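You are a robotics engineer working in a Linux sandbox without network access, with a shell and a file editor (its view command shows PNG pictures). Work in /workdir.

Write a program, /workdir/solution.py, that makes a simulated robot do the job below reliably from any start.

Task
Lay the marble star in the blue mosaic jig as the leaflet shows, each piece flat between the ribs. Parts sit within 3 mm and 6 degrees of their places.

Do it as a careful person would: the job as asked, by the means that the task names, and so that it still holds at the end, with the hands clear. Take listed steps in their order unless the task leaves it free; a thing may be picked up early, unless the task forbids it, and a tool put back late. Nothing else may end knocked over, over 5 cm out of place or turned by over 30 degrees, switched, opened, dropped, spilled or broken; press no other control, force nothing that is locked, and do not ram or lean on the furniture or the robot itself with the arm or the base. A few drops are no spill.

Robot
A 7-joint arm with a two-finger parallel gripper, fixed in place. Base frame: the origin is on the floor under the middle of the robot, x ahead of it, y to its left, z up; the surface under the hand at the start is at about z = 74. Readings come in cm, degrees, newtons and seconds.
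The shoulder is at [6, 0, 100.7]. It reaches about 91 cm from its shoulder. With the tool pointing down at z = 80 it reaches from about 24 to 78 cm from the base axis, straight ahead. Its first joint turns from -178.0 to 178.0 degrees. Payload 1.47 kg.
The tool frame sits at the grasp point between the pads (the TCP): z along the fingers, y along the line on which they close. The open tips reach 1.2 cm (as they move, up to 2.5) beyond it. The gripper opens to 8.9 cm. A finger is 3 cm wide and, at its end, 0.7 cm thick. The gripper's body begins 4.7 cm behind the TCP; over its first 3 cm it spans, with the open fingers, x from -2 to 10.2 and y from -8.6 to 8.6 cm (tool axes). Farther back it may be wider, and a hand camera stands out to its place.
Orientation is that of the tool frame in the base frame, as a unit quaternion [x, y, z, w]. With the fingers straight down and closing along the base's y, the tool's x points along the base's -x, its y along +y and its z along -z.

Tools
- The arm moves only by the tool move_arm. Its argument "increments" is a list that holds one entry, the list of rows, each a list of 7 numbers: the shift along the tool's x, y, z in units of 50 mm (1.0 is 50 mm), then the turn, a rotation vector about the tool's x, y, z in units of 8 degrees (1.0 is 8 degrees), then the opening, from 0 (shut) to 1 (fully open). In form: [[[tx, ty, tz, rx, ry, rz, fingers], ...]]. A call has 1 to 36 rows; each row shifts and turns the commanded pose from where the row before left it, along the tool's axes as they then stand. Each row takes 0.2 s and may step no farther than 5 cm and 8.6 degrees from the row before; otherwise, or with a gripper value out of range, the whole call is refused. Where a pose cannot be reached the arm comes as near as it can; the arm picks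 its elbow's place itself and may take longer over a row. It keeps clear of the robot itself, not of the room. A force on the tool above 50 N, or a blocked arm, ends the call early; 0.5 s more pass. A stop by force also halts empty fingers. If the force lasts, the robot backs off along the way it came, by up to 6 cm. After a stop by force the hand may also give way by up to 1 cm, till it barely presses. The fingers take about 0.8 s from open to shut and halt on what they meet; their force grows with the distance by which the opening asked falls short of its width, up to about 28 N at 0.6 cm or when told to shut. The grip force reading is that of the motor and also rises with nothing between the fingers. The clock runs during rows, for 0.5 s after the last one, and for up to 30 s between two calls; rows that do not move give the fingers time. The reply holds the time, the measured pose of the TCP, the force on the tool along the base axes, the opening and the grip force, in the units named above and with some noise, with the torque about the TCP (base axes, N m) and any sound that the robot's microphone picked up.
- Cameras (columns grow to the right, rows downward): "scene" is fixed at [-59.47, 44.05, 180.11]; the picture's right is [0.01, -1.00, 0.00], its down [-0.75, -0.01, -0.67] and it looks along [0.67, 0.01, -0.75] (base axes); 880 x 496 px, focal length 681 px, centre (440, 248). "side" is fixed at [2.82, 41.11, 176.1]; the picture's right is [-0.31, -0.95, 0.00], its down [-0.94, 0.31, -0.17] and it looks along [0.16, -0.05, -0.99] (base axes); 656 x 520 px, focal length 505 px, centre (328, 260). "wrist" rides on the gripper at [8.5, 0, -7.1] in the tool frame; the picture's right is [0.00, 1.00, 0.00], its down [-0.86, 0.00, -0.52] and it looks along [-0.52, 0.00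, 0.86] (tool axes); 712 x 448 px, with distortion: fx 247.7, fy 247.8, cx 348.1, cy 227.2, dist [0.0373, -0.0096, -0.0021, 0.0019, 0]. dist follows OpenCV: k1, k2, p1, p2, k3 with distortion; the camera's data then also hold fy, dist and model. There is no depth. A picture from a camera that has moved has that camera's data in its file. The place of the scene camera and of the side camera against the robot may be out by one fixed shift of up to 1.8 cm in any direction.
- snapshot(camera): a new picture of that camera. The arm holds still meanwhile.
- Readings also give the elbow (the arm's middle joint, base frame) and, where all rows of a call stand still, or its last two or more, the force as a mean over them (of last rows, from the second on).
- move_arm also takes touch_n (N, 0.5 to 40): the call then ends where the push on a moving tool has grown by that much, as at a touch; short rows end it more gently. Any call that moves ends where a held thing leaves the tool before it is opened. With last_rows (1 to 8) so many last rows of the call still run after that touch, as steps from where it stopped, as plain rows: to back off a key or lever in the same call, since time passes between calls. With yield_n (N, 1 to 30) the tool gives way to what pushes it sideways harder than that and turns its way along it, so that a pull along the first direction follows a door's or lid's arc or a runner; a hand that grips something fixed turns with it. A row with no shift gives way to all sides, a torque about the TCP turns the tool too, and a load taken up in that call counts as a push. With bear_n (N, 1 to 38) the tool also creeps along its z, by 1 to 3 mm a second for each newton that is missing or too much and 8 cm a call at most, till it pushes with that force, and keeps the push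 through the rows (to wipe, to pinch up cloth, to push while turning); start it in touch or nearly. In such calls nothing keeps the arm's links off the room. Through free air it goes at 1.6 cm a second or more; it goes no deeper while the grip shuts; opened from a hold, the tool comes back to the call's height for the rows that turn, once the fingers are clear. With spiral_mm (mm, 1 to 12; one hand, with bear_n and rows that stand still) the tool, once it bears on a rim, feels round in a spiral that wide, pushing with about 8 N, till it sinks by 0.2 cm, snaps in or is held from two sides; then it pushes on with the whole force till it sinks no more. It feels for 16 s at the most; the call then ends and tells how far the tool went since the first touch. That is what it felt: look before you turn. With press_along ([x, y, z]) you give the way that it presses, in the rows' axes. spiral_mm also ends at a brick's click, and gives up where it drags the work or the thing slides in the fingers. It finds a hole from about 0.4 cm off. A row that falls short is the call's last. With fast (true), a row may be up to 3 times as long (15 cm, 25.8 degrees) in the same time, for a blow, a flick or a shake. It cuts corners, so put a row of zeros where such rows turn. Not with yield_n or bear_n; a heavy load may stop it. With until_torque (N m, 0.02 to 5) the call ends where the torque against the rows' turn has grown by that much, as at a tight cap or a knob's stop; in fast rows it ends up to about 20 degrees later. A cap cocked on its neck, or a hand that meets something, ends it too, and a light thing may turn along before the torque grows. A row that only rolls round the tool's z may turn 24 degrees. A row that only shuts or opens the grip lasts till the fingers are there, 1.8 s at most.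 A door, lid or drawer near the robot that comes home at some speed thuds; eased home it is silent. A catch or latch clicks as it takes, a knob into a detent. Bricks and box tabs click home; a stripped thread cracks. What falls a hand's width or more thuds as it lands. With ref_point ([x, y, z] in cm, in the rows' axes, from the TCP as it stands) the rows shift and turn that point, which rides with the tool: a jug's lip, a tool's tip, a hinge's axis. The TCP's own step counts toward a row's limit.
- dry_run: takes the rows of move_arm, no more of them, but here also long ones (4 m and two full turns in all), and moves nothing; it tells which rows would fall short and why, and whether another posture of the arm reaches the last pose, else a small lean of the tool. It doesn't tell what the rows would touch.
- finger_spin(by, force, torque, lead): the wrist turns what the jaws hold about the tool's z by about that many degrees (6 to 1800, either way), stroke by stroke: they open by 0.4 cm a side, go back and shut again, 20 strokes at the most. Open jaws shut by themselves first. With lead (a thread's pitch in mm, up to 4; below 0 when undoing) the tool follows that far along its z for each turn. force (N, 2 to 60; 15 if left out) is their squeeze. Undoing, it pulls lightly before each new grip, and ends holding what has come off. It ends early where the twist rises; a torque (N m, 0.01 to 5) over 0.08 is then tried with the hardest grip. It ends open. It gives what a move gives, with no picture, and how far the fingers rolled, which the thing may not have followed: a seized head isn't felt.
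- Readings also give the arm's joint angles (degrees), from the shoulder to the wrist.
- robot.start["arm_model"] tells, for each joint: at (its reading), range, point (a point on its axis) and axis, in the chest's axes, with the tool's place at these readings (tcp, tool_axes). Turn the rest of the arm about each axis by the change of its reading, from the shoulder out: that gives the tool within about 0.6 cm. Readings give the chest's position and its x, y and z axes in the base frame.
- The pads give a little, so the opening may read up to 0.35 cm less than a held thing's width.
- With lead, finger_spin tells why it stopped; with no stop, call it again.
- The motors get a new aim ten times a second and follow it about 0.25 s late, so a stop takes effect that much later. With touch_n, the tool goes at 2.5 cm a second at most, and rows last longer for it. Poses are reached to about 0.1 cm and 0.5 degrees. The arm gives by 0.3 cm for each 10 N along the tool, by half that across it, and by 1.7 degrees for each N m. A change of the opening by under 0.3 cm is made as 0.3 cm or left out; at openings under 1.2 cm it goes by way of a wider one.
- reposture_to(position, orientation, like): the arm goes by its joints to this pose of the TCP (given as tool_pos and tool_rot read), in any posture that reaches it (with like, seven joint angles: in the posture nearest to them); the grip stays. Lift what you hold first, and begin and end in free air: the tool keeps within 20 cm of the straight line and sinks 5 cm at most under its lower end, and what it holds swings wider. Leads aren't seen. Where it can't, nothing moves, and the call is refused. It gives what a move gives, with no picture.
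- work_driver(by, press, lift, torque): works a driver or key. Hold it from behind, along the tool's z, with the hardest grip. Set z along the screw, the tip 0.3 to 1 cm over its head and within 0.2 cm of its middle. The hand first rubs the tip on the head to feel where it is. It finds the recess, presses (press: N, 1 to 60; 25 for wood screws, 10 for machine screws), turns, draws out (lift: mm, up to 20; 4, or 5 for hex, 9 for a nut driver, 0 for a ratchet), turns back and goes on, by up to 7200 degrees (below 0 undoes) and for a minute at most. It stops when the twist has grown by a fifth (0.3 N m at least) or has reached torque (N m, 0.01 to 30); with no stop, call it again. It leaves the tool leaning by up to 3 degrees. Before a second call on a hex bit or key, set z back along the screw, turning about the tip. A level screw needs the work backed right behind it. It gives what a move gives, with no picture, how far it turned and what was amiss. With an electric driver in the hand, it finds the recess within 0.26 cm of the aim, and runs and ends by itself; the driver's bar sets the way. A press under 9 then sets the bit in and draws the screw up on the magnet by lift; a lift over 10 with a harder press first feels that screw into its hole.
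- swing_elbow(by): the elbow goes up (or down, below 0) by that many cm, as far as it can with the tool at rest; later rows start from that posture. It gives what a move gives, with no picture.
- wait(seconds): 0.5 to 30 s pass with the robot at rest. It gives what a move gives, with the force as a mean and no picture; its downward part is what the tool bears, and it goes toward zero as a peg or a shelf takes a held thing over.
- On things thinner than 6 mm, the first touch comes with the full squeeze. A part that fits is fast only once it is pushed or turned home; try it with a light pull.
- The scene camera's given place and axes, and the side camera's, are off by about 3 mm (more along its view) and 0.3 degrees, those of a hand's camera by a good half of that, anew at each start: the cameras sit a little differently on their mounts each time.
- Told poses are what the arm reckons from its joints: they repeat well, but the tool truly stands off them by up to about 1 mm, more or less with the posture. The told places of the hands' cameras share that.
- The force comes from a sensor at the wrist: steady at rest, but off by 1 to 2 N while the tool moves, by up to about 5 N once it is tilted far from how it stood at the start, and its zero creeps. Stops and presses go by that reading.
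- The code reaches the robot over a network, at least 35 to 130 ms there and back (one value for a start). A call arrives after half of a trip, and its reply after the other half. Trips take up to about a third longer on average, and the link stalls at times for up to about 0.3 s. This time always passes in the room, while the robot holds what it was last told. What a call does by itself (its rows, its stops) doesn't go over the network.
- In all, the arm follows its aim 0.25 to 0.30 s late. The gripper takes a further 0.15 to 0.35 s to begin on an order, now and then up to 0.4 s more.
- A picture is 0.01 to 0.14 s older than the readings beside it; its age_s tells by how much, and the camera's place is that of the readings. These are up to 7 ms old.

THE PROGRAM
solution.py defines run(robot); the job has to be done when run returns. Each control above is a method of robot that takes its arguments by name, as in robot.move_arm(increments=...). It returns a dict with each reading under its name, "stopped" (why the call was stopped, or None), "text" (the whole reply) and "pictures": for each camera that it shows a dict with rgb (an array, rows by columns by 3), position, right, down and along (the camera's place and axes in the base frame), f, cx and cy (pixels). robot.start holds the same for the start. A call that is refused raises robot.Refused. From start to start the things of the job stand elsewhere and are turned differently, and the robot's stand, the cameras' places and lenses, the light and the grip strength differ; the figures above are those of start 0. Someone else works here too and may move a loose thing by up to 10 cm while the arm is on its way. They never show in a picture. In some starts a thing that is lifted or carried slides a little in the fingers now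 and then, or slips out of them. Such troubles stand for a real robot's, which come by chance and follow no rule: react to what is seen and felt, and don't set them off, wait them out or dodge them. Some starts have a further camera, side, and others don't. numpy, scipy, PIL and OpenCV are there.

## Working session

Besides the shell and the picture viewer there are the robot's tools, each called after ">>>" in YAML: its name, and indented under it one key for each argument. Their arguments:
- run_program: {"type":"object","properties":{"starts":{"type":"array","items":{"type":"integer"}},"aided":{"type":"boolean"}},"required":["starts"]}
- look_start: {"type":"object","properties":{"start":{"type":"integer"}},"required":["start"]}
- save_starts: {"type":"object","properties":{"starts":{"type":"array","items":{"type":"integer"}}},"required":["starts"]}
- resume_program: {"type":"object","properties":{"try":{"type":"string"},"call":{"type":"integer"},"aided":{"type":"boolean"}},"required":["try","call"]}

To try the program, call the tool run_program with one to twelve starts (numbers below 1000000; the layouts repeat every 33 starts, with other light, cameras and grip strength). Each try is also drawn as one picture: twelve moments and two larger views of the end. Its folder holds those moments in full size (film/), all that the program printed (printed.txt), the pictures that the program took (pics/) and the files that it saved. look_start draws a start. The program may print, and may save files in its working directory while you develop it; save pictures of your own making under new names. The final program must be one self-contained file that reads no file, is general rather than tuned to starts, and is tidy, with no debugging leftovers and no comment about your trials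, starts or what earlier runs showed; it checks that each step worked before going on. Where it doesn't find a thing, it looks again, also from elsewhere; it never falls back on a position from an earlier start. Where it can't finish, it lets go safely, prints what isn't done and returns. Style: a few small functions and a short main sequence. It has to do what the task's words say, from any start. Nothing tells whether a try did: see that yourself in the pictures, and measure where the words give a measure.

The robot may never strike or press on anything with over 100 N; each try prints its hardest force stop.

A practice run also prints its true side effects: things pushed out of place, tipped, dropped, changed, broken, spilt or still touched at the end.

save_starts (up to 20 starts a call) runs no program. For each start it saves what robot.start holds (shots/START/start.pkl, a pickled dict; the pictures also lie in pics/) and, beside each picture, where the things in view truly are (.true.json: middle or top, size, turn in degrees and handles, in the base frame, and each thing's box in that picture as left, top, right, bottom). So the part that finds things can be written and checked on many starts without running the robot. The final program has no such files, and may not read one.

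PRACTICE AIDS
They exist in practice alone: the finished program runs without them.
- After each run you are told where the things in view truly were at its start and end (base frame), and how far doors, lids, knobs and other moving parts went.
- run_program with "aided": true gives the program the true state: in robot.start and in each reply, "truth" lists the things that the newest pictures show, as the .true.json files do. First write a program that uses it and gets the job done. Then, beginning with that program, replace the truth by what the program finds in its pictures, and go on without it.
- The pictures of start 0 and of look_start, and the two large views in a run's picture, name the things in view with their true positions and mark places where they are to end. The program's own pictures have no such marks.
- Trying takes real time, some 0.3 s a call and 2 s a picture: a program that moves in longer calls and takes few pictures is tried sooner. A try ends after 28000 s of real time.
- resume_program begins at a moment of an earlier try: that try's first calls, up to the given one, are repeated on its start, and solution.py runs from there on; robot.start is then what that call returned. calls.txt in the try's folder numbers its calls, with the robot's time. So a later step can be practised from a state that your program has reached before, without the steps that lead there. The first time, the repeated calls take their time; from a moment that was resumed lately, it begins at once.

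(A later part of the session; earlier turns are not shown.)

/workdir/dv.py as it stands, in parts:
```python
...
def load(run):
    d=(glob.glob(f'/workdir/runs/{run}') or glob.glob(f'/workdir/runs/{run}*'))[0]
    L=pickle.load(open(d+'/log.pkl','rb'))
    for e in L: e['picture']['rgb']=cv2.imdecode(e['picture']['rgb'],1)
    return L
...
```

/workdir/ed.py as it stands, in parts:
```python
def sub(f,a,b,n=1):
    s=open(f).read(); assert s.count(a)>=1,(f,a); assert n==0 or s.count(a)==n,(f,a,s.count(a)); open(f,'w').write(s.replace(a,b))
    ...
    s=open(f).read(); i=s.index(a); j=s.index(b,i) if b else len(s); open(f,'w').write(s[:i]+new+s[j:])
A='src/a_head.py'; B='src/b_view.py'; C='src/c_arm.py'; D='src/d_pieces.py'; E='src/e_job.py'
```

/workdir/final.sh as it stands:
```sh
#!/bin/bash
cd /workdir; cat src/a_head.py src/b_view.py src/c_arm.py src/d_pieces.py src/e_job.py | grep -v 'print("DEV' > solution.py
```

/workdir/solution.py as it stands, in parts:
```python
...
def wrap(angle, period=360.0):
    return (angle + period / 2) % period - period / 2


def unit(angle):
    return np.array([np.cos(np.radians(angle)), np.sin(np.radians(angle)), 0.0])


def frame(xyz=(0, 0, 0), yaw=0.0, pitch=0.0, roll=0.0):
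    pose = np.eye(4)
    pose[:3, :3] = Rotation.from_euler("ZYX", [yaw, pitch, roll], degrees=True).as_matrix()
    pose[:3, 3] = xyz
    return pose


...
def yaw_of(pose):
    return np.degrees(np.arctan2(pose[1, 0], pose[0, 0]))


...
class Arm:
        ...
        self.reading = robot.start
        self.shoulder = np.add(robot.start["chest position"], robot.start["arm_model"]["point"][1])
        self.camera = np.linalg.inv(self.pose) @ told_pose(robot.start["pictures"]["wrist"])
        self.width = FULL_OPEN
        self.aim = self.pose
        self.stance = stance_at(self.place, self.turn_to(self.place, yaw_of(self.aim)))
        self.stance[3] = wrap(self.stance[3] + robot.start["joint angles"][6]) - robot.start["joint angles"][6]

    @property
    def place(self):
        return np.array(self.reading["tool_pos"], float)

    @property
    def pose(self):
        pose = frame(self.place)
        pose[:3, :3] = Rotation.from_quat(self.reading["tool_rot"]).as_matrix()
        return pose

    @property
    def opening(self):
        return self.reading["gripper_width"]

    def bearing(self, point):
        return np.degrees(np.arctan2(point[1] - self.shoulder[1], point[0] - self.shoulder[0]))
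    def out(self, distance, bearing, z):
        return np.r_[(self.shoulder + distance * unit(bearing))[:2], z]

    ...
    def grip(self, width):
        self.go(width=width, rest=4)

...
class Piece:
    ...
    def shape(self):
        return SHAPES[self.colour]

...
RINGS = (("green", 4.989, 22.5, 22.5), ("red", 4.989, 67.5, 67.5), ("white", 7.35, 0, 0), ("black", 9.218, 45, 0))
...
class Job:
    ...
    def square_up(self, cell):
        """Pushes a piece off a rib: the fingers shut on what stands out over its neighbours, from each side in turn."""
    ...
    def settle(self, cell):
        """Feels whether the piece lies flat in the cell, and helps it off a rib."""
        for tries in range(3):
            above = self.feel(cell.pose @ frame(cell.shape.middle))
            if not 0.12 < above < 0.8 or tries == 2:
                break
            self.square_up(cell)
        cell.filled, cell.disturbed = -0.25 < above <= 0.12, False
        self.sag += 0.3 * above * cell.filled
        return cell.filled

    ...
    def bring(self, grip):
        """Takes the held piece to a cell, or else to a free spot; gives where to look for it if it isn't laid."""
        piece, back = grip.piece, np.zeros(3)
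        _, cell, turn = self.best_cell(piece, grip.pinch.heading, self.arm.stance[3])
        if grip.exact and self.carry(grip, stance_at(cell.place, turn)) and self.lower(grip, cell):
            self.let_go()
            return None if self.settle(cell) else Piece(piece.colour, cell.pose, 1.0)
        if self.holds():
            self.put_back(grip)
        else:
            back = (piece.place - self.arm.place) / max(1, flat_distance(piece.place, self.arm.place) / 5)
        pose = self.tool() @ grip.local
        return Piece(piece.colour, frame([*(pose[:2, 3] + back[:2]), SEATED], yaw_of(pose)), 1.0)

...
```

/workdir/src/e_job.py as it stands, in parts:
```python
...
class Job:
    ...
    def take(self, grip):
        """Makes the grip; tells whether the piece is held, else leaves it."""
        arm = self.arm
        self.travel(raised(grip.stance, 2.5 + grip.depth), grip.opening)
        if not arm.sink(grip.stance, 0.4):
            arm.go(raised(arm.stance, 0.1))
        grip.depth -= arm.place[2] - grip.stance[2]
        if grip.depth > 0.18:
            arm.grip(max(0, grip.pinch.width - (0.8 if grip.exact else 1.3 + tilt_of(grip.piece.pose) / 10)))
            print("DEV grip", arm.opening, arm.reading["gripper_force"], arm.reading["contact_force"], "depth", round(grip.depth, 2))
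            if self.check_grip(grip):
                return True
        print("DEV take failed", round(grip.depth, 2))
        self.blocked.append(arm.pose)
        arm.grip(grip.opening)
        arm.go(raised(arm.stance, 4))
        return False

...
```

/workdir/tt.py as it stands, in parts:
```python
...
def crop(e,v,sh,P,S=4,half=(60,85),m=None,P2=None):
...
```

```bash
cd /workdir && python - <<'EOF'
from ed import *
sub(D,'''        lines_placeholder''','',0) if False else None
import re
s=open('src/d_pieces.py').read()
print([l for l in s.splitlines() if len(l)>125])
EOF
sed -n 620,632p solution.py; cat ed.py
```

```text
['        guesses += [(shape, frame([*grid[k], TABLE + THICK], best_yaw[k]), np.exp(best[k])) for k in zip(*np.nonzero(summit))]']
        first = np.degrees(np.arctan2(shape.normals[:, 1], shape.normals[:, 0]))
        for yaw in np.arange(0, shape.period, 5.625):
            middles = apply(frame(yaw=yaw), shape.corners + shape.sides / 2)[:, :2]
            total = np.mean([votes[round((yaw + angle) / 5.625) % len(votes)][y:y + size, x:x + size]
                             for angle, (x, y) in zip(first, 20 + np.int32((middles / step).round()))], 0)
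            best_yaw[total > best] = yaw
            best = np.maximum(best, total)
        summit = (best == cv2.dilate(best, np.ones((5, 5)))) & (best > np.log(0.22))
        guesses += [(shape, frame([*grid[k], TABLE + THICK], best_yaw[k]), np.exp(best[k])) for k in zip(*np.nonzero(summit))]
    return guesses


def edge_peak(view, points, normal, search, side=0.0):
def sub(f,a,b,n=1):
    s=open(f).read(); assert s.count(a)>=1,(f,a); assert n==0 or s.count(a)==n,(f,a,s.count(a)); open(f,'w').write(s.replace(a,b))
def between(f,a,b,new):
    s=open(f).read(); i=s.index(a); j=s.index(b,i) if b else len(s); open(f,'w').write(s[:i]+new+s[j:])
A='src/a_head.py'; B='src/b_view.py'; C='src/c_arm.py'; D='src/d_pieces.py'; E='src/e_job.py'
```

```bash
cd /workdir && python - <<'EOF'
from ed import *
sub(D,'''best_yaw[k]), np.exp(best[k])) for k in zip(*np.nonzero(summit))]''','''best_yaw[k]), np.exp(best[k]))
                    for k in zip(*np.nonzero(summit))]''')
sub(D,'''    @property
    def place(self):
        return self.pose[:3, 3]
''','''    @property
    def name(self):
        return f"{self.colour} {self.shape.name}"

    @property
    def place(self):
        return self.pose[:3, 3]
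''')
sub(E,'''        print("DEV take failed", round(grip.depth, 2))
''','''        print(f"The grip on a {grip.piece.name} failed; looking again.")
''')
sub(E,'''        else:
            back = (piece.place''','''        else:
            print(f"A {piece.name} slipped out of the fingers; looking for it.")
            back = (piece.place''')
sub(E,'''            self.square_up(cell)
''','''            print(f"A {cell.name} sits on a rib; pushing it in.")
            self.square_up(cell)
''')
EOF
./final.sh && python -c "import solution" && awk 'length>125' solution.py; grep -n "print(" solution.py; grep -n -i "dev\b\|debug\|trial\|start [0-9]" solution.py; cp solution.py final_v1.py
```

```text
572:    def footprint(self):
1204:        print(f"The grip on a {grip.piece.name} failed; looking again.")
1294:            print(f"A {cell.name} sits on a rib; pushing it in.")
1348:            print(f"A {piece.name} slipped out of the fingers; looking for it.")
1424:        print("Stopped:", trouble)
1427:    print("Not laid: " + ", ".join(missing) if missing else "The star is laid.")
```

>>> run_program:
  starts: [1000,1001,1002,1003,1004,1005,1006,1007,1008,1009,1010]

```text
start 1000: the program ran to its end; ended at 550 s after 316 calls; force stops 0; side effects: none; picture: runs/024_start1000/film.png
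truly, at the start (base frame, cm): green marble diamond middle [36.2, 37.3, 74.9], turned 78.0 degrees; red marble diamond middle [55.6, 34.9, 74.9], turned -11.0 degrees; green marble diamond middle [49.4, 4.3, 74.9], turned 8.0 degrees; red marble diamond middle [67.8, 34.0, 74.9], turned -34.0 degrees; green marble diamond middle [66.0, 0.9, 74.9], turned 13.0 degrees; red marble diamond middle [35.7, 6.9, 74.9], turned 113.0 degrees; green marble diamond middle [37.1, 16.6, 74.9], turned 160.0 degrees; red marble diamond middle [34.5, 26.4, 74.9], turned 145.0 degrees; white marble triangle middle [44.6, 37.2, 74.9], turned -94.0 degrees; white marble triangle middle [36.3, -3.1, 74.9], turned 114.0 degrees; white marble triangle middle [66.3, 45.2, 74.9], turned 8.0 degrees; white marble triangle middle [68.4, 11.9, 74.9], turned 85.0 degrees; black marble square middle [36.4, 48.1, 74.9], turned 176.0 degrees; black marble square middle [51.4, -3.6, 74.9], turned -45.0 degrees; black marble square middle [54.9, 42.8, 74.9], turned 127.0 degrees; black marble square middle [68.9, -6.9, 74.9], turned 53.0 degrees
truly, at the end (base frame, cm): green marble diamond middle [53.6, 24.1, 75.7], turned 112.0 degrees; red marble diamond middle [50.9, 21.4, 75.7], turned -22.0 degrees; green marble diamond middle [50.8, 17.6, 75.7], turned 22.0 degrees; red marble diamond middle [60.2, 17.5, 75.7], turned -22.0 degrees; green marble diamond middle [59.9, 21.4, 75.7], turned 23.0 degrees; red marble diamond middle [57.4, 24.3, 75.7], turned 67.0 degrees; green marble diamond middle [57.4, 14.9, 75.7], turned 112.0 degrees; red marble diamond middle [53.4, 14.9, 75.7], turned 67.0 degrees; white marble triangle middle [55.3, 12.1, 75.7], turned -90.0 degrees; white marble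 triangle middle [48.0, 19.6, 75.7], turned -180.0 degrees; white marble triangle middle [62.8, 19.5, 75.7], turned 0.0 degrees; white marble triangle middle [55.4, 26.8, 75.7], turned 90.0 degrees; black marble square middle [48.8, 13.0, 75.7], turned 180.0 degrees; black marble square middle [48.8, 26.1, 75.7], turned -1.0 degrees; black marble square middle [62.0, 12.9, 75.7], turned 90.0 degrees; black marble square middle [61.9, 26.0, 75.7], turned 90.0 degrees
A red diamond sits on a rib; pushing it in.
A red diamond sits on a rib; pushing it in.
The star is laid.

start 1001: the program ran to its end; ended at 582 s after 319 calls; force stops 0; side effects: none; picture: runs/024_start1001/film.png
truly, at the start (base frame, cm): green marble diamond middle [40.2, 29.2, 74.9], turned -5.0 degrees; red marble diamond middle [50.9, 29.5, 74.9], turned 3.0 degrees; green marble diamond middle [55.8, -1.9, 74.9], turned 54.0 degrees; red marble diamond middle [70.0, 26.2, 74.9], turned -77.0 degrees; green marble diamond middle [67.2, 0.4, 74.9], turned 125.0 degrees; red marble diamond middle [45.5, 0.8, 74.9], turned -5.0 degrees; green marble diamond middle [37.4, 9.3, 74.9], turned -60.0 degrees; red marble diamond middle [38.5, 21.2, 74.9], turned -28.0 degrees; white marble triangle middle [45.8, 39.3, 74.9], turned -105.0 degrees; white marble triangle middle [35.5, -7.1, 74.9], turned 88.0 degrees; white marble triangle middle [75.6, 40.0, 74.9], turned -139.0 degrees; white marble triangle middle [53.5, -11.9, 74.9], turned -15.0 degrees; black marble square middle [37.1, 42.5, 74.9], turned 5.0 degrees; black marble square middle [45.7, -10.3, 74.9], turned -96.0 degrees; black marble square middle [60.0, 33.8, 74.9], turned 102.0 degrees; black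 marble square middle [67.8, -10.0, 74.9], turned -157.0 degrees
truly, at the end (base frame, cm): green marble diamond middle [60.1, 16.4, 75.7], turned 22.0 degrees; red marble diamond middle [59.9, 12.6, 75.7], turned -23.0 degrees; green marble diamond middle [53.6, 19.1, 75.7], turned 113.0 degrees; red marble diamond middle [57.2, 19.1, 75.7], turned -112.0 degrees; green marble diamond middle [57.3, 10.0, 75.7], turned 113.0 degrees; red marble diamond middle [50.9, 16.4, 75.7], turned -22.0 degrees; green marble diamond middle [50.8, 12.6, 75.7], turned -157.0 degrees; red marble diamond middle [53.5, 9.9, 75.7], turned -113.0 degrees; white marble triangle middle [48.1, 14.5, 75.7], turned -180.0 degrees; white marble triangle middle [55.4, 21.9, 75.7], turned 90.0 degrees; white marble triangle middle [55.3, 7.1, 75.7], turned -90.0 degrees; white marble triangle middle [62.8, 14.4, 75.7], turned 0.0 degrees; black marble square middle [48.9, 21.1, 75.7], turned 0.0 degrees; black marble square middle [62.0, 8.0, 75.7], turned -90.0 degrees; black marble square middle [61.9, 21.0, 75.7], turned 89.0 degrees; black marble square middle [49.0, 8.0, 75.7], turned 180.0 degrees
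A red diamond slipped out of the fingers; looking for it.
A black square slipped out of the fingers; looking for it.
The star is laid.

start 1002: the program ran to its end; ended at 528 s after 294 calls; force stops 0; side effects: none; picture: runs/024_start1002/film.png
truly, at the start (base frame, cm): green marble diamond middle [62.7, 42.5, 74.9], turned 161.0 degrees; red marble diamond middle [40.9, 35.4, 74.9], turned -8.0 degrees; green marble diamond middle [44.0, 5.3, 74.9], turned -71.0 degrees; red marble diamond middle [59.7, 31.8, 74.9], turned -48.0 degrees; green marble diamond middle [55.6, 4.2, 74.9], turned 1.0 degrees; red marble diamond middle [33.4, 0.8, 74.9], turned -111.0 degrees; green marble diamond middle [31.7, 14.3, 74.9], turned -55.0 degrees; red marble diamond middle [31.5, 26.9, 74.9], turned -39.0 degrees; white marble triangle middle [31.1, 36.4, 74.9], turned 82.0 degrees; white marble triangle middle [40.1, -8.1, 74.9], turned -77.0 degrees; white marble triangle middle [64.3, 18.2, 74.9], turned -94.0 degrees; white marble triangle middle [49.7, -4.9, 74.9], turned 36.0 degrees; black marble square middle [32.4, 43.9, 74.9], turned -115.0 degrees; black marble square middle [58.7, -6.8, 74.9], turned -6.0 degrees; black marble square middle [44.9, 43.4, 74.9], turned 150.0 degrees; black marble square middle [66.6, -6.4, 74.9], turned 179.0 degrees
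truly, at the end (base frame, cm): green marble diamond middle [55.0, 21.4, 75.7], turned -158.0 degrees; red marble diamond middle [45.9, 21.4, 75.7], turned -22.0 degrees; green marble diamond middle [52.3, 14.8, 75.7], turned -67.0 degrees; red marble diamond middle [48.5, 14.9, 75.7], turned -113.0 degrees; green marble diamond middle [45.8, 17.5, 75.7], turned 22.0 degrees; red marble diamond middle [54.9, 17.6, 75.7], turned 158.0 degrees; green marble diamond middle [48.5, 24.1, 75.7], turned -67.0 degrees; red marble diamond middle [52.4, 24.1, 75.7], turned -112.0 degrees; white marble triangle middle [57.8, 19.5, 75.7], turned 0.0 degrees; white marble triangle middle [43.0, 19.6, 75.7], turned 180.0 degrees; white marble triangle middle [50.3, 12.1, 75.7], turned -90.0 degrees; white marble triangle middle [50.4, 26.9, 75.7], turned 90.0 degrees; black marble square middle [57.0, 26.1, 75.7], turned 180.0 degrees; black marble square middle [43.8, 13.0, 75.7], turned 0.0 degrees; black marble square middle [56.9, 13.0, 75.7], turned 90.0 degrees; black marble square middle [43.8, 26.0, 75.7], turned 180.0 degrees
The star is laid.

start 1003: the program ran to its end; ended at 568 s after 318 calls; force stops 0; side effects: none; picture: runs/024_start1003/film.png
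truly, at the start (base frame, cm): green marble diamond middle [34.9, 19.2, 74.9], turned -16.0 degrees; red marble diamond middle [46.7, 22.4, 74.9], turned 8.0 degrees; green marble diamond middle [45.6, -10.8, 74.9], turned 177.0 degrees; red marble diamond middle [65.7, 17.3, 74.9], turned 68.0 degrees; green marble diamond middle [58.0, -11.2, 74.9], turned 122.0 degrees; red marble diamond middle [65.5, 3.2, 74.9], turned -76.0 degrees; green marble diamond middle [42.3, -20.3, 74.9], turned 84.0 degrees; red marble diamond middle [30.2, 1.2, 74.9], turned -113.0 degrees; white marble triangle middle [41.9, 29.2, 74.9], turned -77.0 degrees; white marble triangle middle [31.3, -20.3, 74.9], turned 116.0 degrees; white marble triangle middle [65.6, 28.0, 74.9], turned -119.0 degrees; white marble triangle middle [57.4, -22.2, 74.9], turned 147.0 degrees; black marble square middle [30.8, 29.0, 74.9], turned -11.0 degrees; black marble square middle [36.3, -8.9, 74.9], turned -99.0 degrees; black marble square middle [57.4, 24.6, 74.9], turned -91.0 degrees; black marble square middle [67.9, -18.4, 74.9], turned -90.0 degrees
truly, at the end (base frame, cm): green marble diamond middle [48.6, 9.1, 75.7], turned -68.0 degrees; red marble diamond middle [55.0, 2.5, 75.7], turned -23.0 degrees; green marble diamond middle [55.0, 6.4, 75.7], turned -158.0 degrees; red marble diamond middle [45.8, 6.4, 75.7], turned 158.0 degrees; green marble diamond middle [52.3, -0.1, 75.7], turned 113.0 degrees; red marble diamond middle [48.5, -0.2, 75.7], turned -113.0 degrees; green marble diamond middle [45.8, 2.7, 75.7], turned -157.0 degrees; red marble diamond middle [52.4, 9.1, 75.7], turned -112.0 degrees; white marble triangle middle [50.4, -2.8, 75.7], turned -90.0 degrees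; white marble triangle middle [50.5, 11.9, 75.7], turned 90.0 degrees; white marble triangle middle [57.8, 4.4, 75.7], turned 1.0 degrees; white marble triangle middle [43.1, 4.5, 75.7], turned -179.0 degrees; black marble square middle [57.0, -2.0, 75.7], turned -90.0 degrees; black marble square middle [44.0, -2.0, 75.7], turned -90.0 degrees; black marble square middle [43.9, 11.1, 75.7], turned -90.0 degrees; black marble square middle [56.9, 11.1, 75.7], turned 0.0 degrees
The grip on a green diamond failed; looking again.
A red diamond sits on a rib; pushing it in.
A black square slipped out of the fingers; looking for it.
The star is laid.

start 1004: the program ran to its end; ended at 582 s after 326 calls; force stops 0; side effects: none; picture: runs/024_start1004/film.png
truly, at the start (base frame, cm): green marble diamond middle [38.7, 35.4, 74.9], turned -9.0 degrees; red marble diamond middle [65.2, 46.4, 74.9], turned -179.0 degrees; green marble diamond middle [48.1, 5.8, 74.9], turned -35.0 degrees; red marble diamond middle [69.3, 15.7, 74.9], turned 87.0 degrees; green marble diamond middle [59.5, 3.4, 74.9], turned 2.0 degrees; red marble diamond middle [56.8, 35.2, 74.9], turned 165.0 degrees; green marble diamond middle [37.4, 14.3, 74.9], turned -60.0 degrees; red marble diamond middle [41.9, 26.6, 74.9], turned -68.0 degrees; white marble triangle middle [47.0, 39.0, 74.9], turned 4.0 degrees; white marble triangle middle [36.2, 2.3, 74.9], turned -83.0 degrees; white marble triangle middle [67.5, 36.1, 74.9], turned -178.0 degrees; white marble triangle middle [60.3, -3.2, 74.9], turned -64.0 degrees; black marble square middle [35.6, 43.0, 74.9], turned 87.0 degrees; black marble square middle [42.7, -5.0, 74.9], turned -101.0 degrees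; black marble square middle [55.1, 43.8, 74.9], turned -159.0 degrees; black marble square middle [73.8, -6.1, 74.9], turned 165.0 degrees
truly, at the end (base frame, cm): green marble diamond middle [50.8, 17.7, 75.7], turned 22.0 degrees; red marble diamond middle [60.0, 17.6, 75.7], turned 158.0 degrees; green marble diamond middle [57.3, 14.9, 75.7], turned -68.0 degrees; red marble diamond middle [53.4, 14.9, 75.7], turned 67.0 degrees; green marble diamond middle [59.9, 21.4, 75.7], turned 22.0 degrees; red marble diamond middle [50.8, 21.5, 75.7], turned 158.0 degrees; green marble diamond middle [53.5, 24.1, 75.7], turned -67.0 degrees; red marble diamond middle [57.3, 24.1, 75.7], turned -112.0 degrees; white marble triangle middle [62.8, 19.4, 75.7], turned 0.0 degrees; white marble triangle middle [55.6, 26.9, 75.7], turned 90.0 degrees; white marble triangle middle [48.0, 19.5, 75.7], turned -180.0 degrees; white marble triangle middle [55.4, 12.1, 75.7], turned -90.0 degrees; black marble square middle [48.8, 26.1, 75.7], turned 90.0 degrees; black marble square middle [61.9, 13.1, 75.7], turned -90.0 degrees; black marble square middle [61.9, 25.9, 75.7], turned 180.0 degrees; black marble square middle [48.8, 13.0, 75.7], turned 90.0 degrees
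A black square slipped out of the fingers; looking for it.
The star is laid.

start 1005: the program ran to its end; ended at 603 s after 342 calls; force stops 0; side effects: none; picture: runs/024_start1005/film.png
truly, at the start (base frame, cm): green marble diamond middle [40.5, 28.8, 74.9], turned -1.0 degrees; red marble diamond middle [55.0, 30.1, 74.9], turned -166.0 degrees; green marble diamond middle [53.7, 1.4, 74.9], turned 8.0 degrees; red marble diamond middle [67.2, 25.9, 74.9], turned -77.0 degrees; green marble diamond middle [70.8, 10.8, 74.9], turned -80.0 degrees; red marble diamond middle [39.0, -2.3, 74.9], turned -16.0 degrees; green marble diamond middle [32.8, 7.6, 74.9], turned 55.0 degrees; red marble diamond middle [35.7, 20.4, 74.9], turned -119.0 degrees; white marble triangle middle [45.2, 37.3, 74.9], turned 180.0 degrees; white marble triangle middle [35.6, -13.0, 74.9], turned -89.0 degrees; white marble triangle middle [68.9, 35.8, 74.9], turned -11.0 degrees; white marble triangle middle [73.4, -14.2, 74.9], turned -168.0 degrees; black marble square middle [34.9, 40.3, 74.9], turned 101.0 degrees; black marble square middle [54.1, -6.7, 74.9], turned -114.0 degrees; black marble square middle [61.8, 39.4, 74.9], turned 97.0 degrees; black marble square middle [41.7, 9.8, 74.9], turned 31.0 degrees
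truly, at the end (base frame, cm): green marble diamond middle [60.0, 16.4, 75.7], turned 23.0 degrees; red marble diamond middle [60.0, 12.5, 75.7], turned 158.0 degrees; green marble diamond middle [57.2, 9.9, 75.7], turned -68.0 degrees; red marble diamond middle [53.6, 9.9, 75.7], turned -113.0 degrees; green marble diamond middle [53.5, 19.1, 75.7], turned -68.0 degrees; red marble diamond middle [50.8, 16.3, 75.7], turned -23.0 degrees; green marble diamond middle [50.9, 12.6, 75.7], turned 23.0 degrees; red marble diamond middle [57.4, 19.1, 75.7], turned -113.0 degrees; white marble triangle middle [48.0, 14.6, 75.7], turned -180.0 degrees; white marble triangle middle [62.8, 14.5, 75.7], turned 0.0 degrees; white marble triangle middle [55.5, 7.1, 75.7], turned -91.0 degrees; white marble triangle middle [55.3, 21.9, 75.7], turned 90.0 degrees; black marble square middle [48.8, 8.0, 75.7], turned 90.0 degrees; black marble square middle [61.9, 21.0, 75.7], turned -91.0 degrees; black marble square middle [48.8, 21.0, 75.7], turned 90.0 degrees; black marble square middle [61.9, 7.9, 75.7], turned 0.0 degrees
A green diamond slipped out of the fingers; looking for it.
The grip on a red diamond failed; looking again.
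A black square slipped out of the fingers; looking for it.
The star is laid.

start 1006: the program ran to its end; ended at 547 s after 307 calls; force stops 0; side effects: none; picture: runs/024_start1006/film.png
truly, at the start (base frame, cm): green marble diamond middle [38.9, 34.5, 74.9], turned -6.0 degrees; red marble diamond middle [50.0, 34.4, 74.9], turned 2.0 degrees; green marble diamond middle [52.5, 3.3, 74.9], turned 0.0 degrees; red marble diamond middle [63.0, 32.8, 74.9], turned 49.0 degrees; green marble diamond middle [69.4, 8.0, 74.9], turned 171.0 degrees; red marble diamond middle [35.2, -1.1, 74.9], turned 161.0 degrees; green marble diamond middle [37.5, 11.6, 74.9], turned -60.0 degrees; red marble diamond middle [40.7, 26.0, 74.9], turned -143.0 degrees; white marble triangle middle [35.4, 49.2, 74.9], turned -107.0 degrees; white marble triangle middle [30.3, 23.1, 74.9], turned -28.0 degrees; white marble triangle middle [65.7, 46.8, 74.9], turned 161.0 degrees; white marble triangle middle [55.3, -4.6, 74.9], turned 27.0 degrees; black marble square middle [38.2, 41.4, 74.9], turned -102.0 degrees; black marble square middle [47.6, -5.4, 74.9], turned -76.0 degrees; black marble square middle [56.1, 42.6, 74.9], turned 141.0 degrees; black marble square middle [67.9, -0.3, 74.9], turned -164.0 degrees
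truly, at the end (base frame, cm): green marble diamond middle [53.6, 24.1, 75.7], turned -67.0 degrees; red marble diamond middle [60.1, 17.6, 75.7], turned -23.0 degrees; green marble diamond middle [59.9, 21.3, 75.7], turned 23.0 degrees; red marble diamond middle [57.4, 24.2, 75.7], turned 67.0 degrees; green marble diamond middle [50.8, 17.6, 75.7], turned -158.0 degrees; red marble diamond middle [53.5, 14.9, 75.7], turned -113.0 degrees; green marble diamond middle [57.3, 14.9, 75.7], turned -67.0 degrees; red marble diamond middle [50.8, 21.5, 75.7], turned 158.0 degrees; white marble triangle middle [62.8, 19.6, 75.7], turned 0.0 degrees; white marble triangle middle [55.4, 12.2, 75.7], turned -89.0 degrees; white marble triangle middle [48.1, 19.5, 75.7], turned 180.0 degrees; white marble triangle middle [55.5, 26.9, 75.7], turned 90.0 degrees; black marble square middle [61.9, 25.9, 75.7], turned -90.0 degrees; black marble square middle [48.9, 26.1, 75.7], turned -1.0 degrees; black marble square middle [61.9, 12.9, 75.7], turned 91.0 degrees; black marble square middle [48.9, 13.0, 75.7], turned -179.0 degrees
A red diamond sits on a rib; pushing it in.
The star is laid.

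start 1007: the program ran to its end; ended at 550 s after 308 calls; force stops 0; side effects: none; picture: runs/024_start1007/film.png
truly, at the start (base frame, cm): green marble diamond middle [39.0, 29.7, 74.9], turned 0.0 degrees; red marble diamond middle [51.4, 31.1, 74.9], turned 2.0 degrees; green marble diamond middle [57.7, -0.2, 74.9], turned 95.0 degrees; red marble diamond middle [64.8, 31.5, 74.9], turned -2.0 degrees; green marble diamond middle [66.1, -3.2, 74.9], turned -103.0 degrees; red marble diamond middle [37.0, -1.1, 74.9], turned 163.0 degrees; green marble diamond middle [35.2, 10.2, 74.9], turned 123.0 degrees; red marble diamond middle [37.3, 22.3, 74.9], turned -32.0 degrees; white marble triangle middle [46.4, 38.9, 74.9], turned -107.0 degrees; white marble triangle middle [37.6, -12.8, 74.9], turned -108.0 degrees; white marble triangle middle [65.5, 41.3, 74.9], turned 8.0 degrees; white marble triangle middle [56.5, -11.5, 74.9], turned -7.0 degrees; black marble square middle [35.1, 37.4, 74.9], turned -108.0 degrees; black marble square middle [47.1, -5.2, 74.9], turned -113.0 degrees; black marble square middle [56.2, 37.6, 74.9], turned 91.0 degrees; black marble square middle [74.3, -11.4, 74.9], turned 85.0 degrees
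truly, at the end (base frame, cm): green marble diamond middle [50.9, 12.6, 75.7], turned 22.0 degrees; red marble diamond middle [60.0, 12.5, 75.7], turned -23.0 degrees; green marble diamond middle [53.6, 19.0, 75.7], turned 112.0 degrees; red marble diamond middle [50.7, 16.5, 75.7], turned -23.0 degrees; green marble diamond middle [59.9, 16.4, 75.7], turned 23.0 degrees; red marble diamond middle [57.3, 19.1, 75.7], turned -113.0 degrees; green marble diamond middle [57.3, 9.9, 75.7], turned 112.0 degrees; red marble diamond middle [53.5, 9.9, 75.7], turned -113.0 degrees; white marble triangle middle [48.1, 14.5, 75.7], turned -180.0 degrees; white marble triangle middle [55.3, 21.9, 75.7], turned 90.0 degrees; white marble triangle middle [55.4, 7.1, 75.7], turned -90.0 degrees; white marble triangle middle [62.7, 14.4, 75.7], turned 1.0 degrees; black marble square middle [62.0, 8.0, 75.7], turned 180.0 degrees; black marble square middle [62.0, 21.0, 75.7], turned -90.0 degrees; black marble square middle [48.9, 21.1, 75.7], turned 90.0 degrees; black marble square middle [48.8, 7.9, 75.7], turned 90.0 degrees
A red diamond sits on a rib; pushing it in.
The star is laid.

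start 1008: the program ran to its end; ended at 614 s after 324 calls; force stops 0; side effects: none; picture: runs/024_start1008/film.png
truly, at the start (base frame, cm): green marble diamond middle [18.1, 39.8, 74.9], turned -132.0 degrees; red marble diamond middle [46.6, 55.3, 74.9], turned -21.0 degrees; green marble diamond middle [56.6, 33.2, 74.9], turned 56.0 degrees; red marble diamond middle [37.6, 60.6, 74.9], turned 53.0 degrees; green marble diamond middle [63.5, 40.8, 74.9], turned -55.0 degrees; red marble diamond middle [41.4, 19.6, 74.9], turned 39.0 degrees; green marble diamond middle [33.8, 25.2, 74.9], turned 42.0 degrees; red marble diamond middle [25.1, 34.5, 74.9], turned -59.0 degrees; white marble triangle middle [23.5, 49.9, 74.9], turned 94.0 degrees; white marble triangle middle [48.0, 14.5, 74.9], turned -158.0 degrees; white marble triangle middle [24.0, 62.6, 74.9], turned 34.0 degrees; white marble triangle middle [63.7, 26.4, 74.9], turned -111.0 degrees; black marble square middle [11.1, 43.5, 74.9], turned 29.0 degrees; black marble square middle [52.6, 21.4, 74.9], turned -37.0 degrees; black marble square middle [35.7, 70.9, 74.9], turned -162.0 degrees; black marble square middle [70.4, 31.2, 74.9], turned 146.0 degrees
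truly, at the end (base frame, cm): green marble diamond middle [47.7, 40.5, 75.7], turned 158.0 degrees; red marble diamond middle [38.5, 40.5, 75.7], turned 22.0 degrees; green marble diamond middle [41.2, 37.8, 75.7], turned 67.0 degrees; red marble diamond middle [47.8, 44.2, 75.7], turned 23.0 degrees; green marble diamond middle [38.4, 44.3, 75.7], turned -22.0 degrees; red marble diamond middle [45.1, 37.8, 75.7], turned 112.0 degrees; green marble diamond middle [45.0, 47.0, 75.7], turned 67.0 degrees; red marble diamond middle [41.2, 46.9, 75.7], turned -67.0 degrees; white marble triangle middle [48.3, 47.6, 75.7], turned 46.0 degrees; white marble triangle middle [37.9, 47.7, 75.7], turned 135.0 degrees; white marble triangle middle [48.3, 37.1, 75.7], turned -44.0 degrees; white marble triangle middle [37.8, 37.1, 75.7], turned -135.0 degrees; black marble square middle [33.9, 42.4, 75.7], turned 44.0 degrees; black marble square middle [43.1, 33.2, 75.7], turned -45.0 degrees; black marble square middle [52.3, 42.3, 75.7], turned -136.0 degrees; black marble square middle [43.1, 51.6, 75.7], turned 135.0 degrees
The star is laid.

start 1009: the program ran to its end; ended at 541 s after 302 calls; force stops 0; side effects: none; picture: runs/024_start1009/film.png
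truly, at the start (base frame, cm): green marble diamond middle [26.5, 9.9, 74.9], turned 68.0 degrees; red marble diamond middle [45.8, 21.6, 74.9], turned 1.0 degrees; green marble diamond middle [47.1, -11.8, 74.9], turned 17.0 degrees; red marble diamond middle [60.9, 21.2, 74.9], turned -11.0 degrees; green marble diamond middle [61.1, -9.6, 74.9], turned -44.0 degrees; red marble diamond middle [34.5, -11.4, 74.9], turned -174.0 degrees; green marble diamond middle [34.4, -4.1, 74.9], turned 166.0 degrees; red marble diamond middle [36.3, 8.3, 74.9], turned -28.0 degrees; white marble triangle middle [34.6, 20.6, 74.9], turned 95.0 degrees; white marble triangle middle [31.6, -20.6, 74.9], turned -156.0 degrees; white marble triangle middle [62.6, 12.2, 74.9], turned -60.0 degrees; white marble triangle middle [48.3, -22.5, 74.9], turned -50.0 degrees; black marble square middle [32.0, 28.5, 74.9], turned 104.0 degrees; black marble square middle [39.1, -21.1, 74.9], turned -80.0 degrees; black marble square middle [47.4, 29.4, 74.9], turned 46.0 degrees; black marble square middle [60.9, -20.0, 74.9], turned -101.0 degrees
truly, at the end (base frame, cm): green marble diamond middle [48.5, 9.1, 75.7], turned 112.0 degrees; red marble diamond middle [55.0, 2.5, 75.7], turned -23.0 degrees; green marble diamond middle [45.9, 2.6, 75.7], turned 22.0 degrees; red marble diamond middle [48.4, -0.2, 75.7], turned -112.0 degrees; green marble diamond middle [52.3, -0.2, 75.7], turned -67.0 degrees; red marble diamond middle [52.2, 9.0, 75.7], turned -112.0 degrees; green marble diamond middle [55.1, 6.5, 75.7], turned -158.0 degrees; red marble diamond middle [45.7, 6.4, 75.7], turned -23.0 degrees; white marble triangle middle [50.5, 11.9, 75.7], turned 90.0 degrees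; white marble triangle middle [43.0, 4.5, 75.7], turned 180.0 degrees; white marble triangle middle [50.5, -2.8, 75.7], turned -90.0 degrees; white marble triangle middle [57.8, 4.5, 75.7], turned -1.0 degrees; black marble square middle [56.9, 11.0, 75.7], turned 90.0 degrees; black marble square middle [43.8, 11.1, 75.7], turned 0.0 degrees; black marble square middle [43.9, -2.0, 75.7], turned 0.0 degrees; black marble square middle [56.9, -2.0, 75.7], turned -90.0 degrees
A white triangle slipped out of the fingers; looking for it.
The star is laid.

start 1010: the program ran to its end; ended at 573 s after 318 calls; force stops 0; side effects: none; picture: runs/024_start1010/film.png
truly, at the start (base frame, cm): green marble diamond middle [15.0, 48.7, 74.9], turned 56.0 degrees; red marble diamond middle [21.6, 57.6, 74.9], turned 49.0 degrees; green marble diamond middle [42.3, 35.8, 74.9], turned 42.0 degrees; red marble diamond middle [31.3, 64.4, 74.9], turned 22.0 degrees; green marble diamond middle [54.6, 44.6, 74.9], turned 69.0 degrees; red marble diamond middle [33.4, 27.1, 74.9], turned 41.0 degrees; green marble diamond middle [25.0, 35.4, 74.9], turned -6.0 degrees; red marble diamond middle [17.8, 41.3, 74.9], turned -150.0 degrees; white marble triangle middle [10.1, 58.5, 74.9], turned -162.0 degrees; white marble triangle middle [37.4, 21.6, 74.9], turned 149.0 degrees; white marble triangle middle [24.6, 73.4, 74.9], turned 8.0 degrees; white marble triangle middle [55.5, 30.9, 74.9], turned -171.0 degrees; black marble square middle [7.0, 51.5, 74.9], turned -44.0 degrees; black marble square middle [47.4, 24.0, 74.9], turned -128.0 degrees; black marble square middle [17.9, 67.4, 74.9], turned -47.0 degrees; black marble square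 middle [63.2, 38.0, 74.9], turned -150.0 degrees
truly, at the end (base frame, cm): green marble diamond middle [31.4, 51.4, 75.7], turned -22.0 degrees; red marble diamond middle [40.6, 51.4, 75.7], turned 22.0 degrees; green marble diamond middle [37.9, 54.0, 75.7], turned 67.0 degrees; red marble diamond middle [31.4, 47.5, 75.7], turned 23.0 degrees; green marble diamond middle [34.1, 44.8, 75.7], turned 67.0 degrees; red marble diamond middle [34.1, 54.1, 75.7], turned 112.0 degrees; green marble diamond middle [40.6, 47.5, 75.7], turned -23.0 degrees; red marble diamond middle [38.0, 44.8, 75.7], turned 113.0 degrees; white marble triangle middle [30.9, 54.8, 75.7], turned 135.0 degrees; white marble triangle middle [41.2, 44.3, 75.7], turned -45.0 degrees; white marble triangle middle [41.2, 54.7, 75.7], turned 45.0 degrees; white marble triangle middle [30.7, 44.2, 75.7], turned -135.0 degrees; black marble square middle [36.0, 58.7, 75.7], turned -45.0 degrees; black marble square middle [45.1, 49.4, 75.7], turned -135.0 degrees; black marble square middle [26.8, 49.4, 75.7], turned -45.0 degrees; black marble square middle [36.0, 40.2, 75.7], turned -135.0 degrees
A black square slipped out of the fingers; looking for it.
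A black square slipped out of the fingers; looking for it.
The star is laid.
```

```bash
cd /workdir && cmp solution.py final_v1.py && ls runs/024_start1000 runs/024_start1000/film | head -40; ls runs/024_start1000/pics | tail -4; ls shots | head -50 | tr '\n' ' '; echo; ls shots/10 shots/10/pics; python - <<'EOF'
import json,glob
f=sorted(glob.glob('/workdir/shots/10/**/*.true.json',recursive=True))[0]
d=json.load(open(f))
print(f, type(d))
L=d if isinstance(d,list) else d.get('things',d)
for t in (L if isinstance(L,list) else L.items()):
    s=json.dumps(t)
    if 'marble' not in s[:60]: print(s[:300])
print(json.dumps(L[0] if isinstance(L,list) else '')[:500])
EOF
```

```text
runs/024_start1000:
calls.txt
film
film.png
pics
printed.txt
solution.py

runs/024_start1000/film:
00_0s.png
01_18s.png
02_44s.png
03_83s.png
04_106s.png
05_134s.png
06_168s.png
07_213s.png
08_265s.png
09_367s.png
10_456s.png
11_550s.png
358_wrist.json
358_wrist.png
360_wrist.json
360_wrist.png
0 1 10 11 12 13 14 15 16 17 18 19 2 20 21 22 23 24 25 26 27 28 29 3 30 31 32 4 5 6 7 8 9 
shots/10:
pics
start.pkl

shots/10/pics:
000_scene.json
000_scene.png
000_scene.true.json
000_side.json
000_side.png
000_side.true.json
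000_wrist.json
000_wrist.png
000_wrist.true.json
/workdir/shots/10/pics/000_scene.true.json <class 'dict'>
{"name": "green marble diamond", "centre": [36.2, 37.3, 74.9], "size": [8.9, 3.7, 1.8], "yaw": 78.0, "tilt": 0, "foot_top_z": [74.0, 75.8], "box": [439, 332, 466, 371]}
```

View /workdir/runs/024_start1005/film.png

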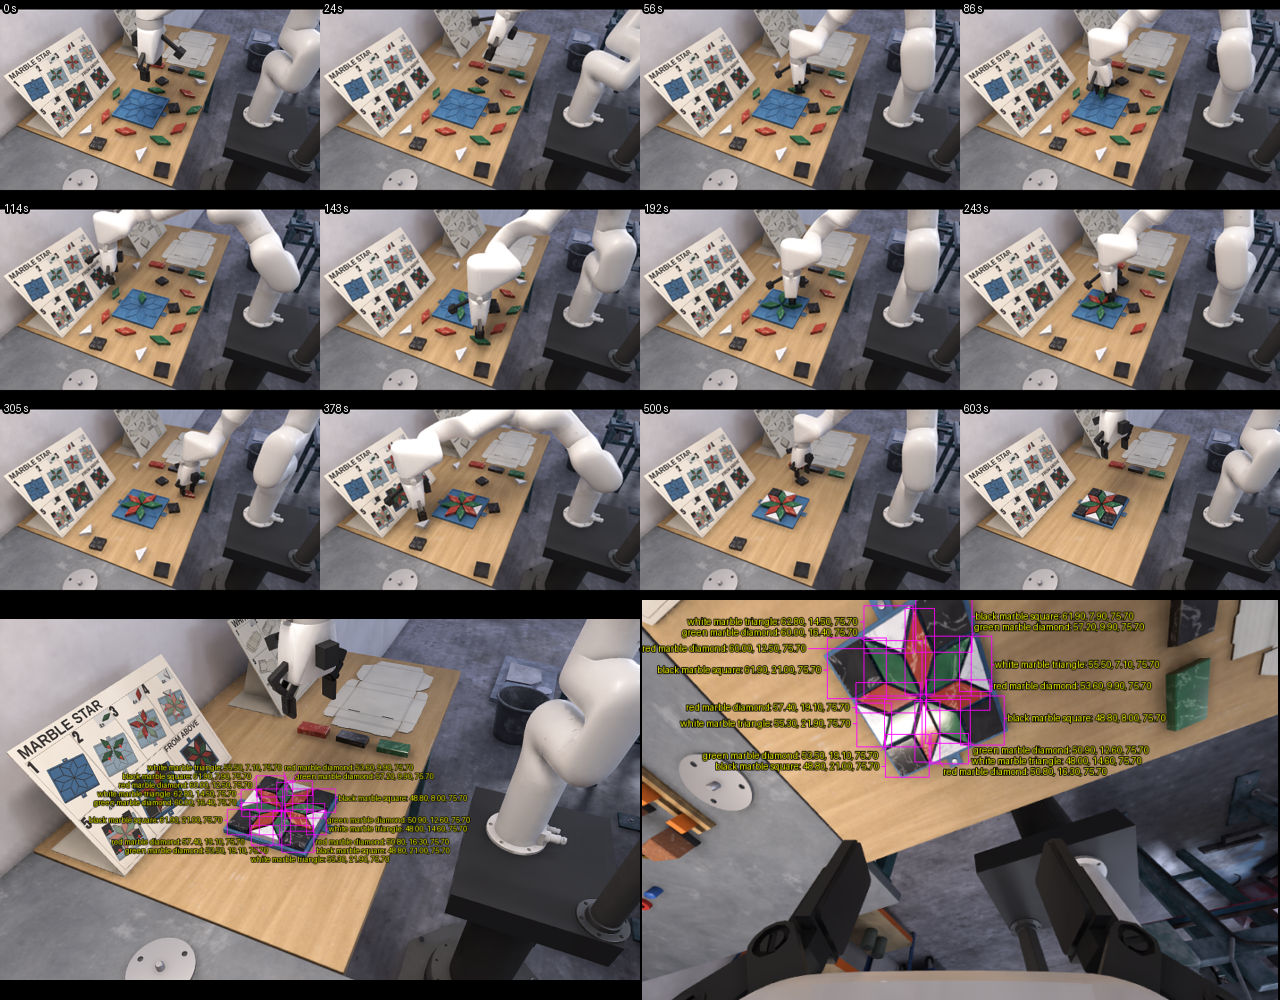

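```bash
cd /workdir && python - <<'EOF'
import json
d=json.load(open('/workdir/shots/10/pics/000_scene.true.json'))
print({k:(v if k!='things' else len(v)) for k,v in d.items()} if 'things' in d else list(d))
EOF
cat > meas.py <<'EOF'
import numpy as np
from scipy.optimize import least_squares
from solution import RINGS, frame, unit, wrap, yaw_of
END = {
1000:"53.6 24.1 112;50.9 21.4 -22;50.8 17.6 22;60.2 17.5 -22;59.9 21.4 23;57.4 24.3 67;57.4 14.9 112;53.4 14.9 67;55.3 12.1 -90;48.0 19.6 -180;62.8 19.5 0;55.4 26.8 90;48.8 13.0 180;48.8 26.1 -1;62.0 12.9 90;61.9 26.0 90",
1001:"60.1 16.4 22;59.9 12.6 -23;53.6 19.1 113;57.2 19.1 -112;57.3 10.0 113;50.9 16.4 -22;50.8 12.6 -157;53.5 9.9 -113;48.1 14.5 -180;55.4 21.9 90;55.3 7.1 -90;62.8 14.4 0;48.9 21.1 0;62.0 8.0 -90;61.9 21.0 89;49.0 8.0 180",
1002:"55.0 21.4 -158;45.9 21.4 -22;52.3 14.8 -67;48.5 14.9 -113;45.8 17.5 22;54.9 17.6 158;48.5 24.1 -67;52.4 24.1 -112;57.8 19.5 0;43.0 19.6 180;50.3 12.1 -90;50.4 26.9 90;57.0 26.1 180;43.8 13.0 0;56.9 13.0 90;43.8 26.0 180",
1003:"48.6 9.1 -68;55.0 2.5 -23;55.0 6.4 -158;45.8 6.4 158;52.3 -0.1 113;48.5 -0.2 -113;45.8 2.7 -157;52.4 9.1 -112;50.4 -2.8 -90;50.5 11.9 90;57.8 4.4 1;43.1 4.5 -179;57.0 -2.0 -90;44.0 -2.0 -90;43.9 11.1 -90;56.9 11.1 0",
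1004:"50.8 17.7 22;60.0 17.6 158;57.3 14.9 -68;53.4 14.9 67;59.9 21.4 22;50.8 21.5 158;53.5 24.1 -67;57.3 24.1 -112;62.8 19.4 0;55.6 26.9 90;48.0 19.5 -180;55.4 12.1 -90;48.8 26.1 90;61.9 13.1 -90;61.9 25.9 180;48.8 13.0 90",
1005:"60.0 16.4 23;60.0 12.5 158;57.2 9.9 -68;53.6 9.9 -113;53.5 19.1 -68;50.8 16.3 -23;50.9 12.6 23;57.4 19.1 -113;48.0 14.6 -180;62.8 14.5 0;55.5 7.1 -91;55.3 21.9 90;48.8 8.0 90;61.9 21.0 -91;48.8 21.0 90;61.9 7.9 0",
1006:"53.6 24.1 -67;60.1 17.6 -23;59.9 21.3 23;57.4 24.2 67;50.8 17.6 -158;53.5 14.9 -113;57.3 14.9 -67;50.8 21.5 158;62.8 19.6 0;55.4 12.2 -89;48.1 19.5 180;55.5 26.9 90;61.9 25.9 -90;48.9 26.1 -1;61.9 12.9 91;48.9 13.0 -179",
1007:"50.9 12.6 22;60.0 12.5 -23;53.6 19.0 112;50.7 16.5 -23;59.9 16.4 23;57.3 19.1 -113;57.3 9.9 112;53.5 9.9 -113;48.1 14.5 -180;55.3 21.9 90;55.4 7.1 -90;62.7 14.4 1;62.0 8.0 180;62.0 21.0 -90;48.9 21.1 90;48.8 7.9 90",
1008:"47.7 40.5 158;38.5 40.5 22;41.2 37.8 67;47.8 44.2 23;38.4 44.3 -22;45.1 37.8 112;45.0 47.0 67;41.2 46.9 -67;48.3 47.6 46;37.9 47.7 135;48.3 37.1 -44;37.8 37.1 -135;33.9 42.4 44;43.1 33.2 -45;52.3 42.3 -136;43.1 51.6 135",
1009:"48.5 9.1 112;55.0 2.5 -23;45.9 2.6 22;48.4 -0.2 -112;52.3 -0.2 -67;52.2 9.0 -112;55.1 6.5 -158;45.7 6.4 -23;50.5 11.9 90;43.0 4.5 180;50.5 -2.8 -90;57.8 4.5 -1;56.9 11.0 90;43.8 11.1 0;43.9 -2.0 0;56.9 -2.0 -90",
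1010:"31.4 51.4 -22;40.6 51.4 22;37.9 54.0 67;31.4 47.5 23;34.1 44.8 67;34.1 54.1 112;40.6 47.5 -23;38.0 44.8 113;30.9 54.8 135;41.2 44.3 -45;41.2 54.7 45;30.7 44.2 -135;36.0 58.7 -45;45.1 49.4 -135;26.8 49.4 -45;36.0 40.2 -135",
}
COL=["green","red"]*4+["white"]*4+["black"]*4; PER={"green":180,"red":180,"white":360,"black":90}
def errs(x,P):
    jig=frame([x[0],x[1],0],x[2]); out=[]; used=set()
    for c,p in zip(COL,P):
        _,d,w,y=next(r for r in RINGS if r[0]==c)
        cells=[jig@frame(yaw=q)@frame(d*unit(w),y) for q in (0,90,180,270)]
        k=int(np.argmin([np.hypot(*(m[:2,3]-p[:2])) for m in cells])); m=cells[k]; used.add((c,k))
        out.append([*(p[:2]-m[:2,3]),wrap(p[2]-yaw_of(m),PER[c])])
    return np.array(out),len(used)
for s,t in END.items():
    P=np.array([[float(v) for v in r.split()] for r in t.split(';')])
    x=least_squares(lambda x:errs(x,P)[0][:,:2].ravel(),[*P[:,:2].mean(0),wrap(P[8,2],90)]).x
    e,n=errs(x,P)
    print(s,'cells',n,'centre',x.round(2),'worst mm %.1f'%(10*np.hypot(e[:,0],e[:,1]).max()),'worst deg %.1f'%abs(e[:,2]).max())
EOF
python meas.py; cat runs/024_start10*/printed.txt | sed 's/A [a-z]* [a-z]* /A piece /; s/on a [a-z]* [a-z]* /on a piece /' | sort | uniq -c
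python - <<'EOF'
from PIL import Image
import glob
ims=[]
for s in range(1000,1011):
    f=sorted(glob.glob(f'/workdir/runs/024_start{s}/pics/*_wrist.png'))[-2]
    ims.append(Image.open(f).convert('RGB').crop((186,10,526,310)))
W=Image.new('RGB',(340*4,300*3))
for i,im in enumerate(ims): W.paste(im,(340*(i%4),300*(i//4)))
W.save('/workdir/v/final_ends.png')
EOF
```

```text
{'time_s': 0.0, 'things': 16}
1000 cells 16 centre [55.41 19.51 -0.21] worst mm 2.0 worst deg 0.8
1001 cells 16 centre [55.42 14.51 -0.09] worst mm 1.4 worst deg 0.9
1002 cells 16 centre [50.39 19.5  -0.15] worst mm 1.2 worst deg 0.7
1003 cells 16 centre [50.44  4.51 -0.14] worst mm 1.2 worst deg 1.1
1004 cells 16 centre [55.39 19.51 -0.31] worst mm 1.8 worst deg 0.8
1005 cells 16 centre [ 5.540e+01  1.449e+01 -1.000e-02] worst mm 1.2 worst deg 1.0
1006 cells 16 centre [55.42 19.51 -0.24] worst mm 1.8 worst deg 1.2
1007 cells 16 centre [55.4  14.49 -0.1 ] worst mm 1.4 worst deg 1.1
1008 cells 16 centre [ 43.1   42.38 -45.13] worst mm 1.3 worst deg 1.1
1009 cells 16 centre [50.4   4.49  0.  ] worst mm 1.5 worst deg 1.0
1010 cells 16 centre [ 36.    49.45 -45.06] worst mm 1.7 worst deg 0.6
      5 A piece sits on a rib; pushing it in.
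      9 A piece slipped out of the fingers; looking for it.
      2 The grip on a piece failed; looking again.
     11 The star is laid.
```

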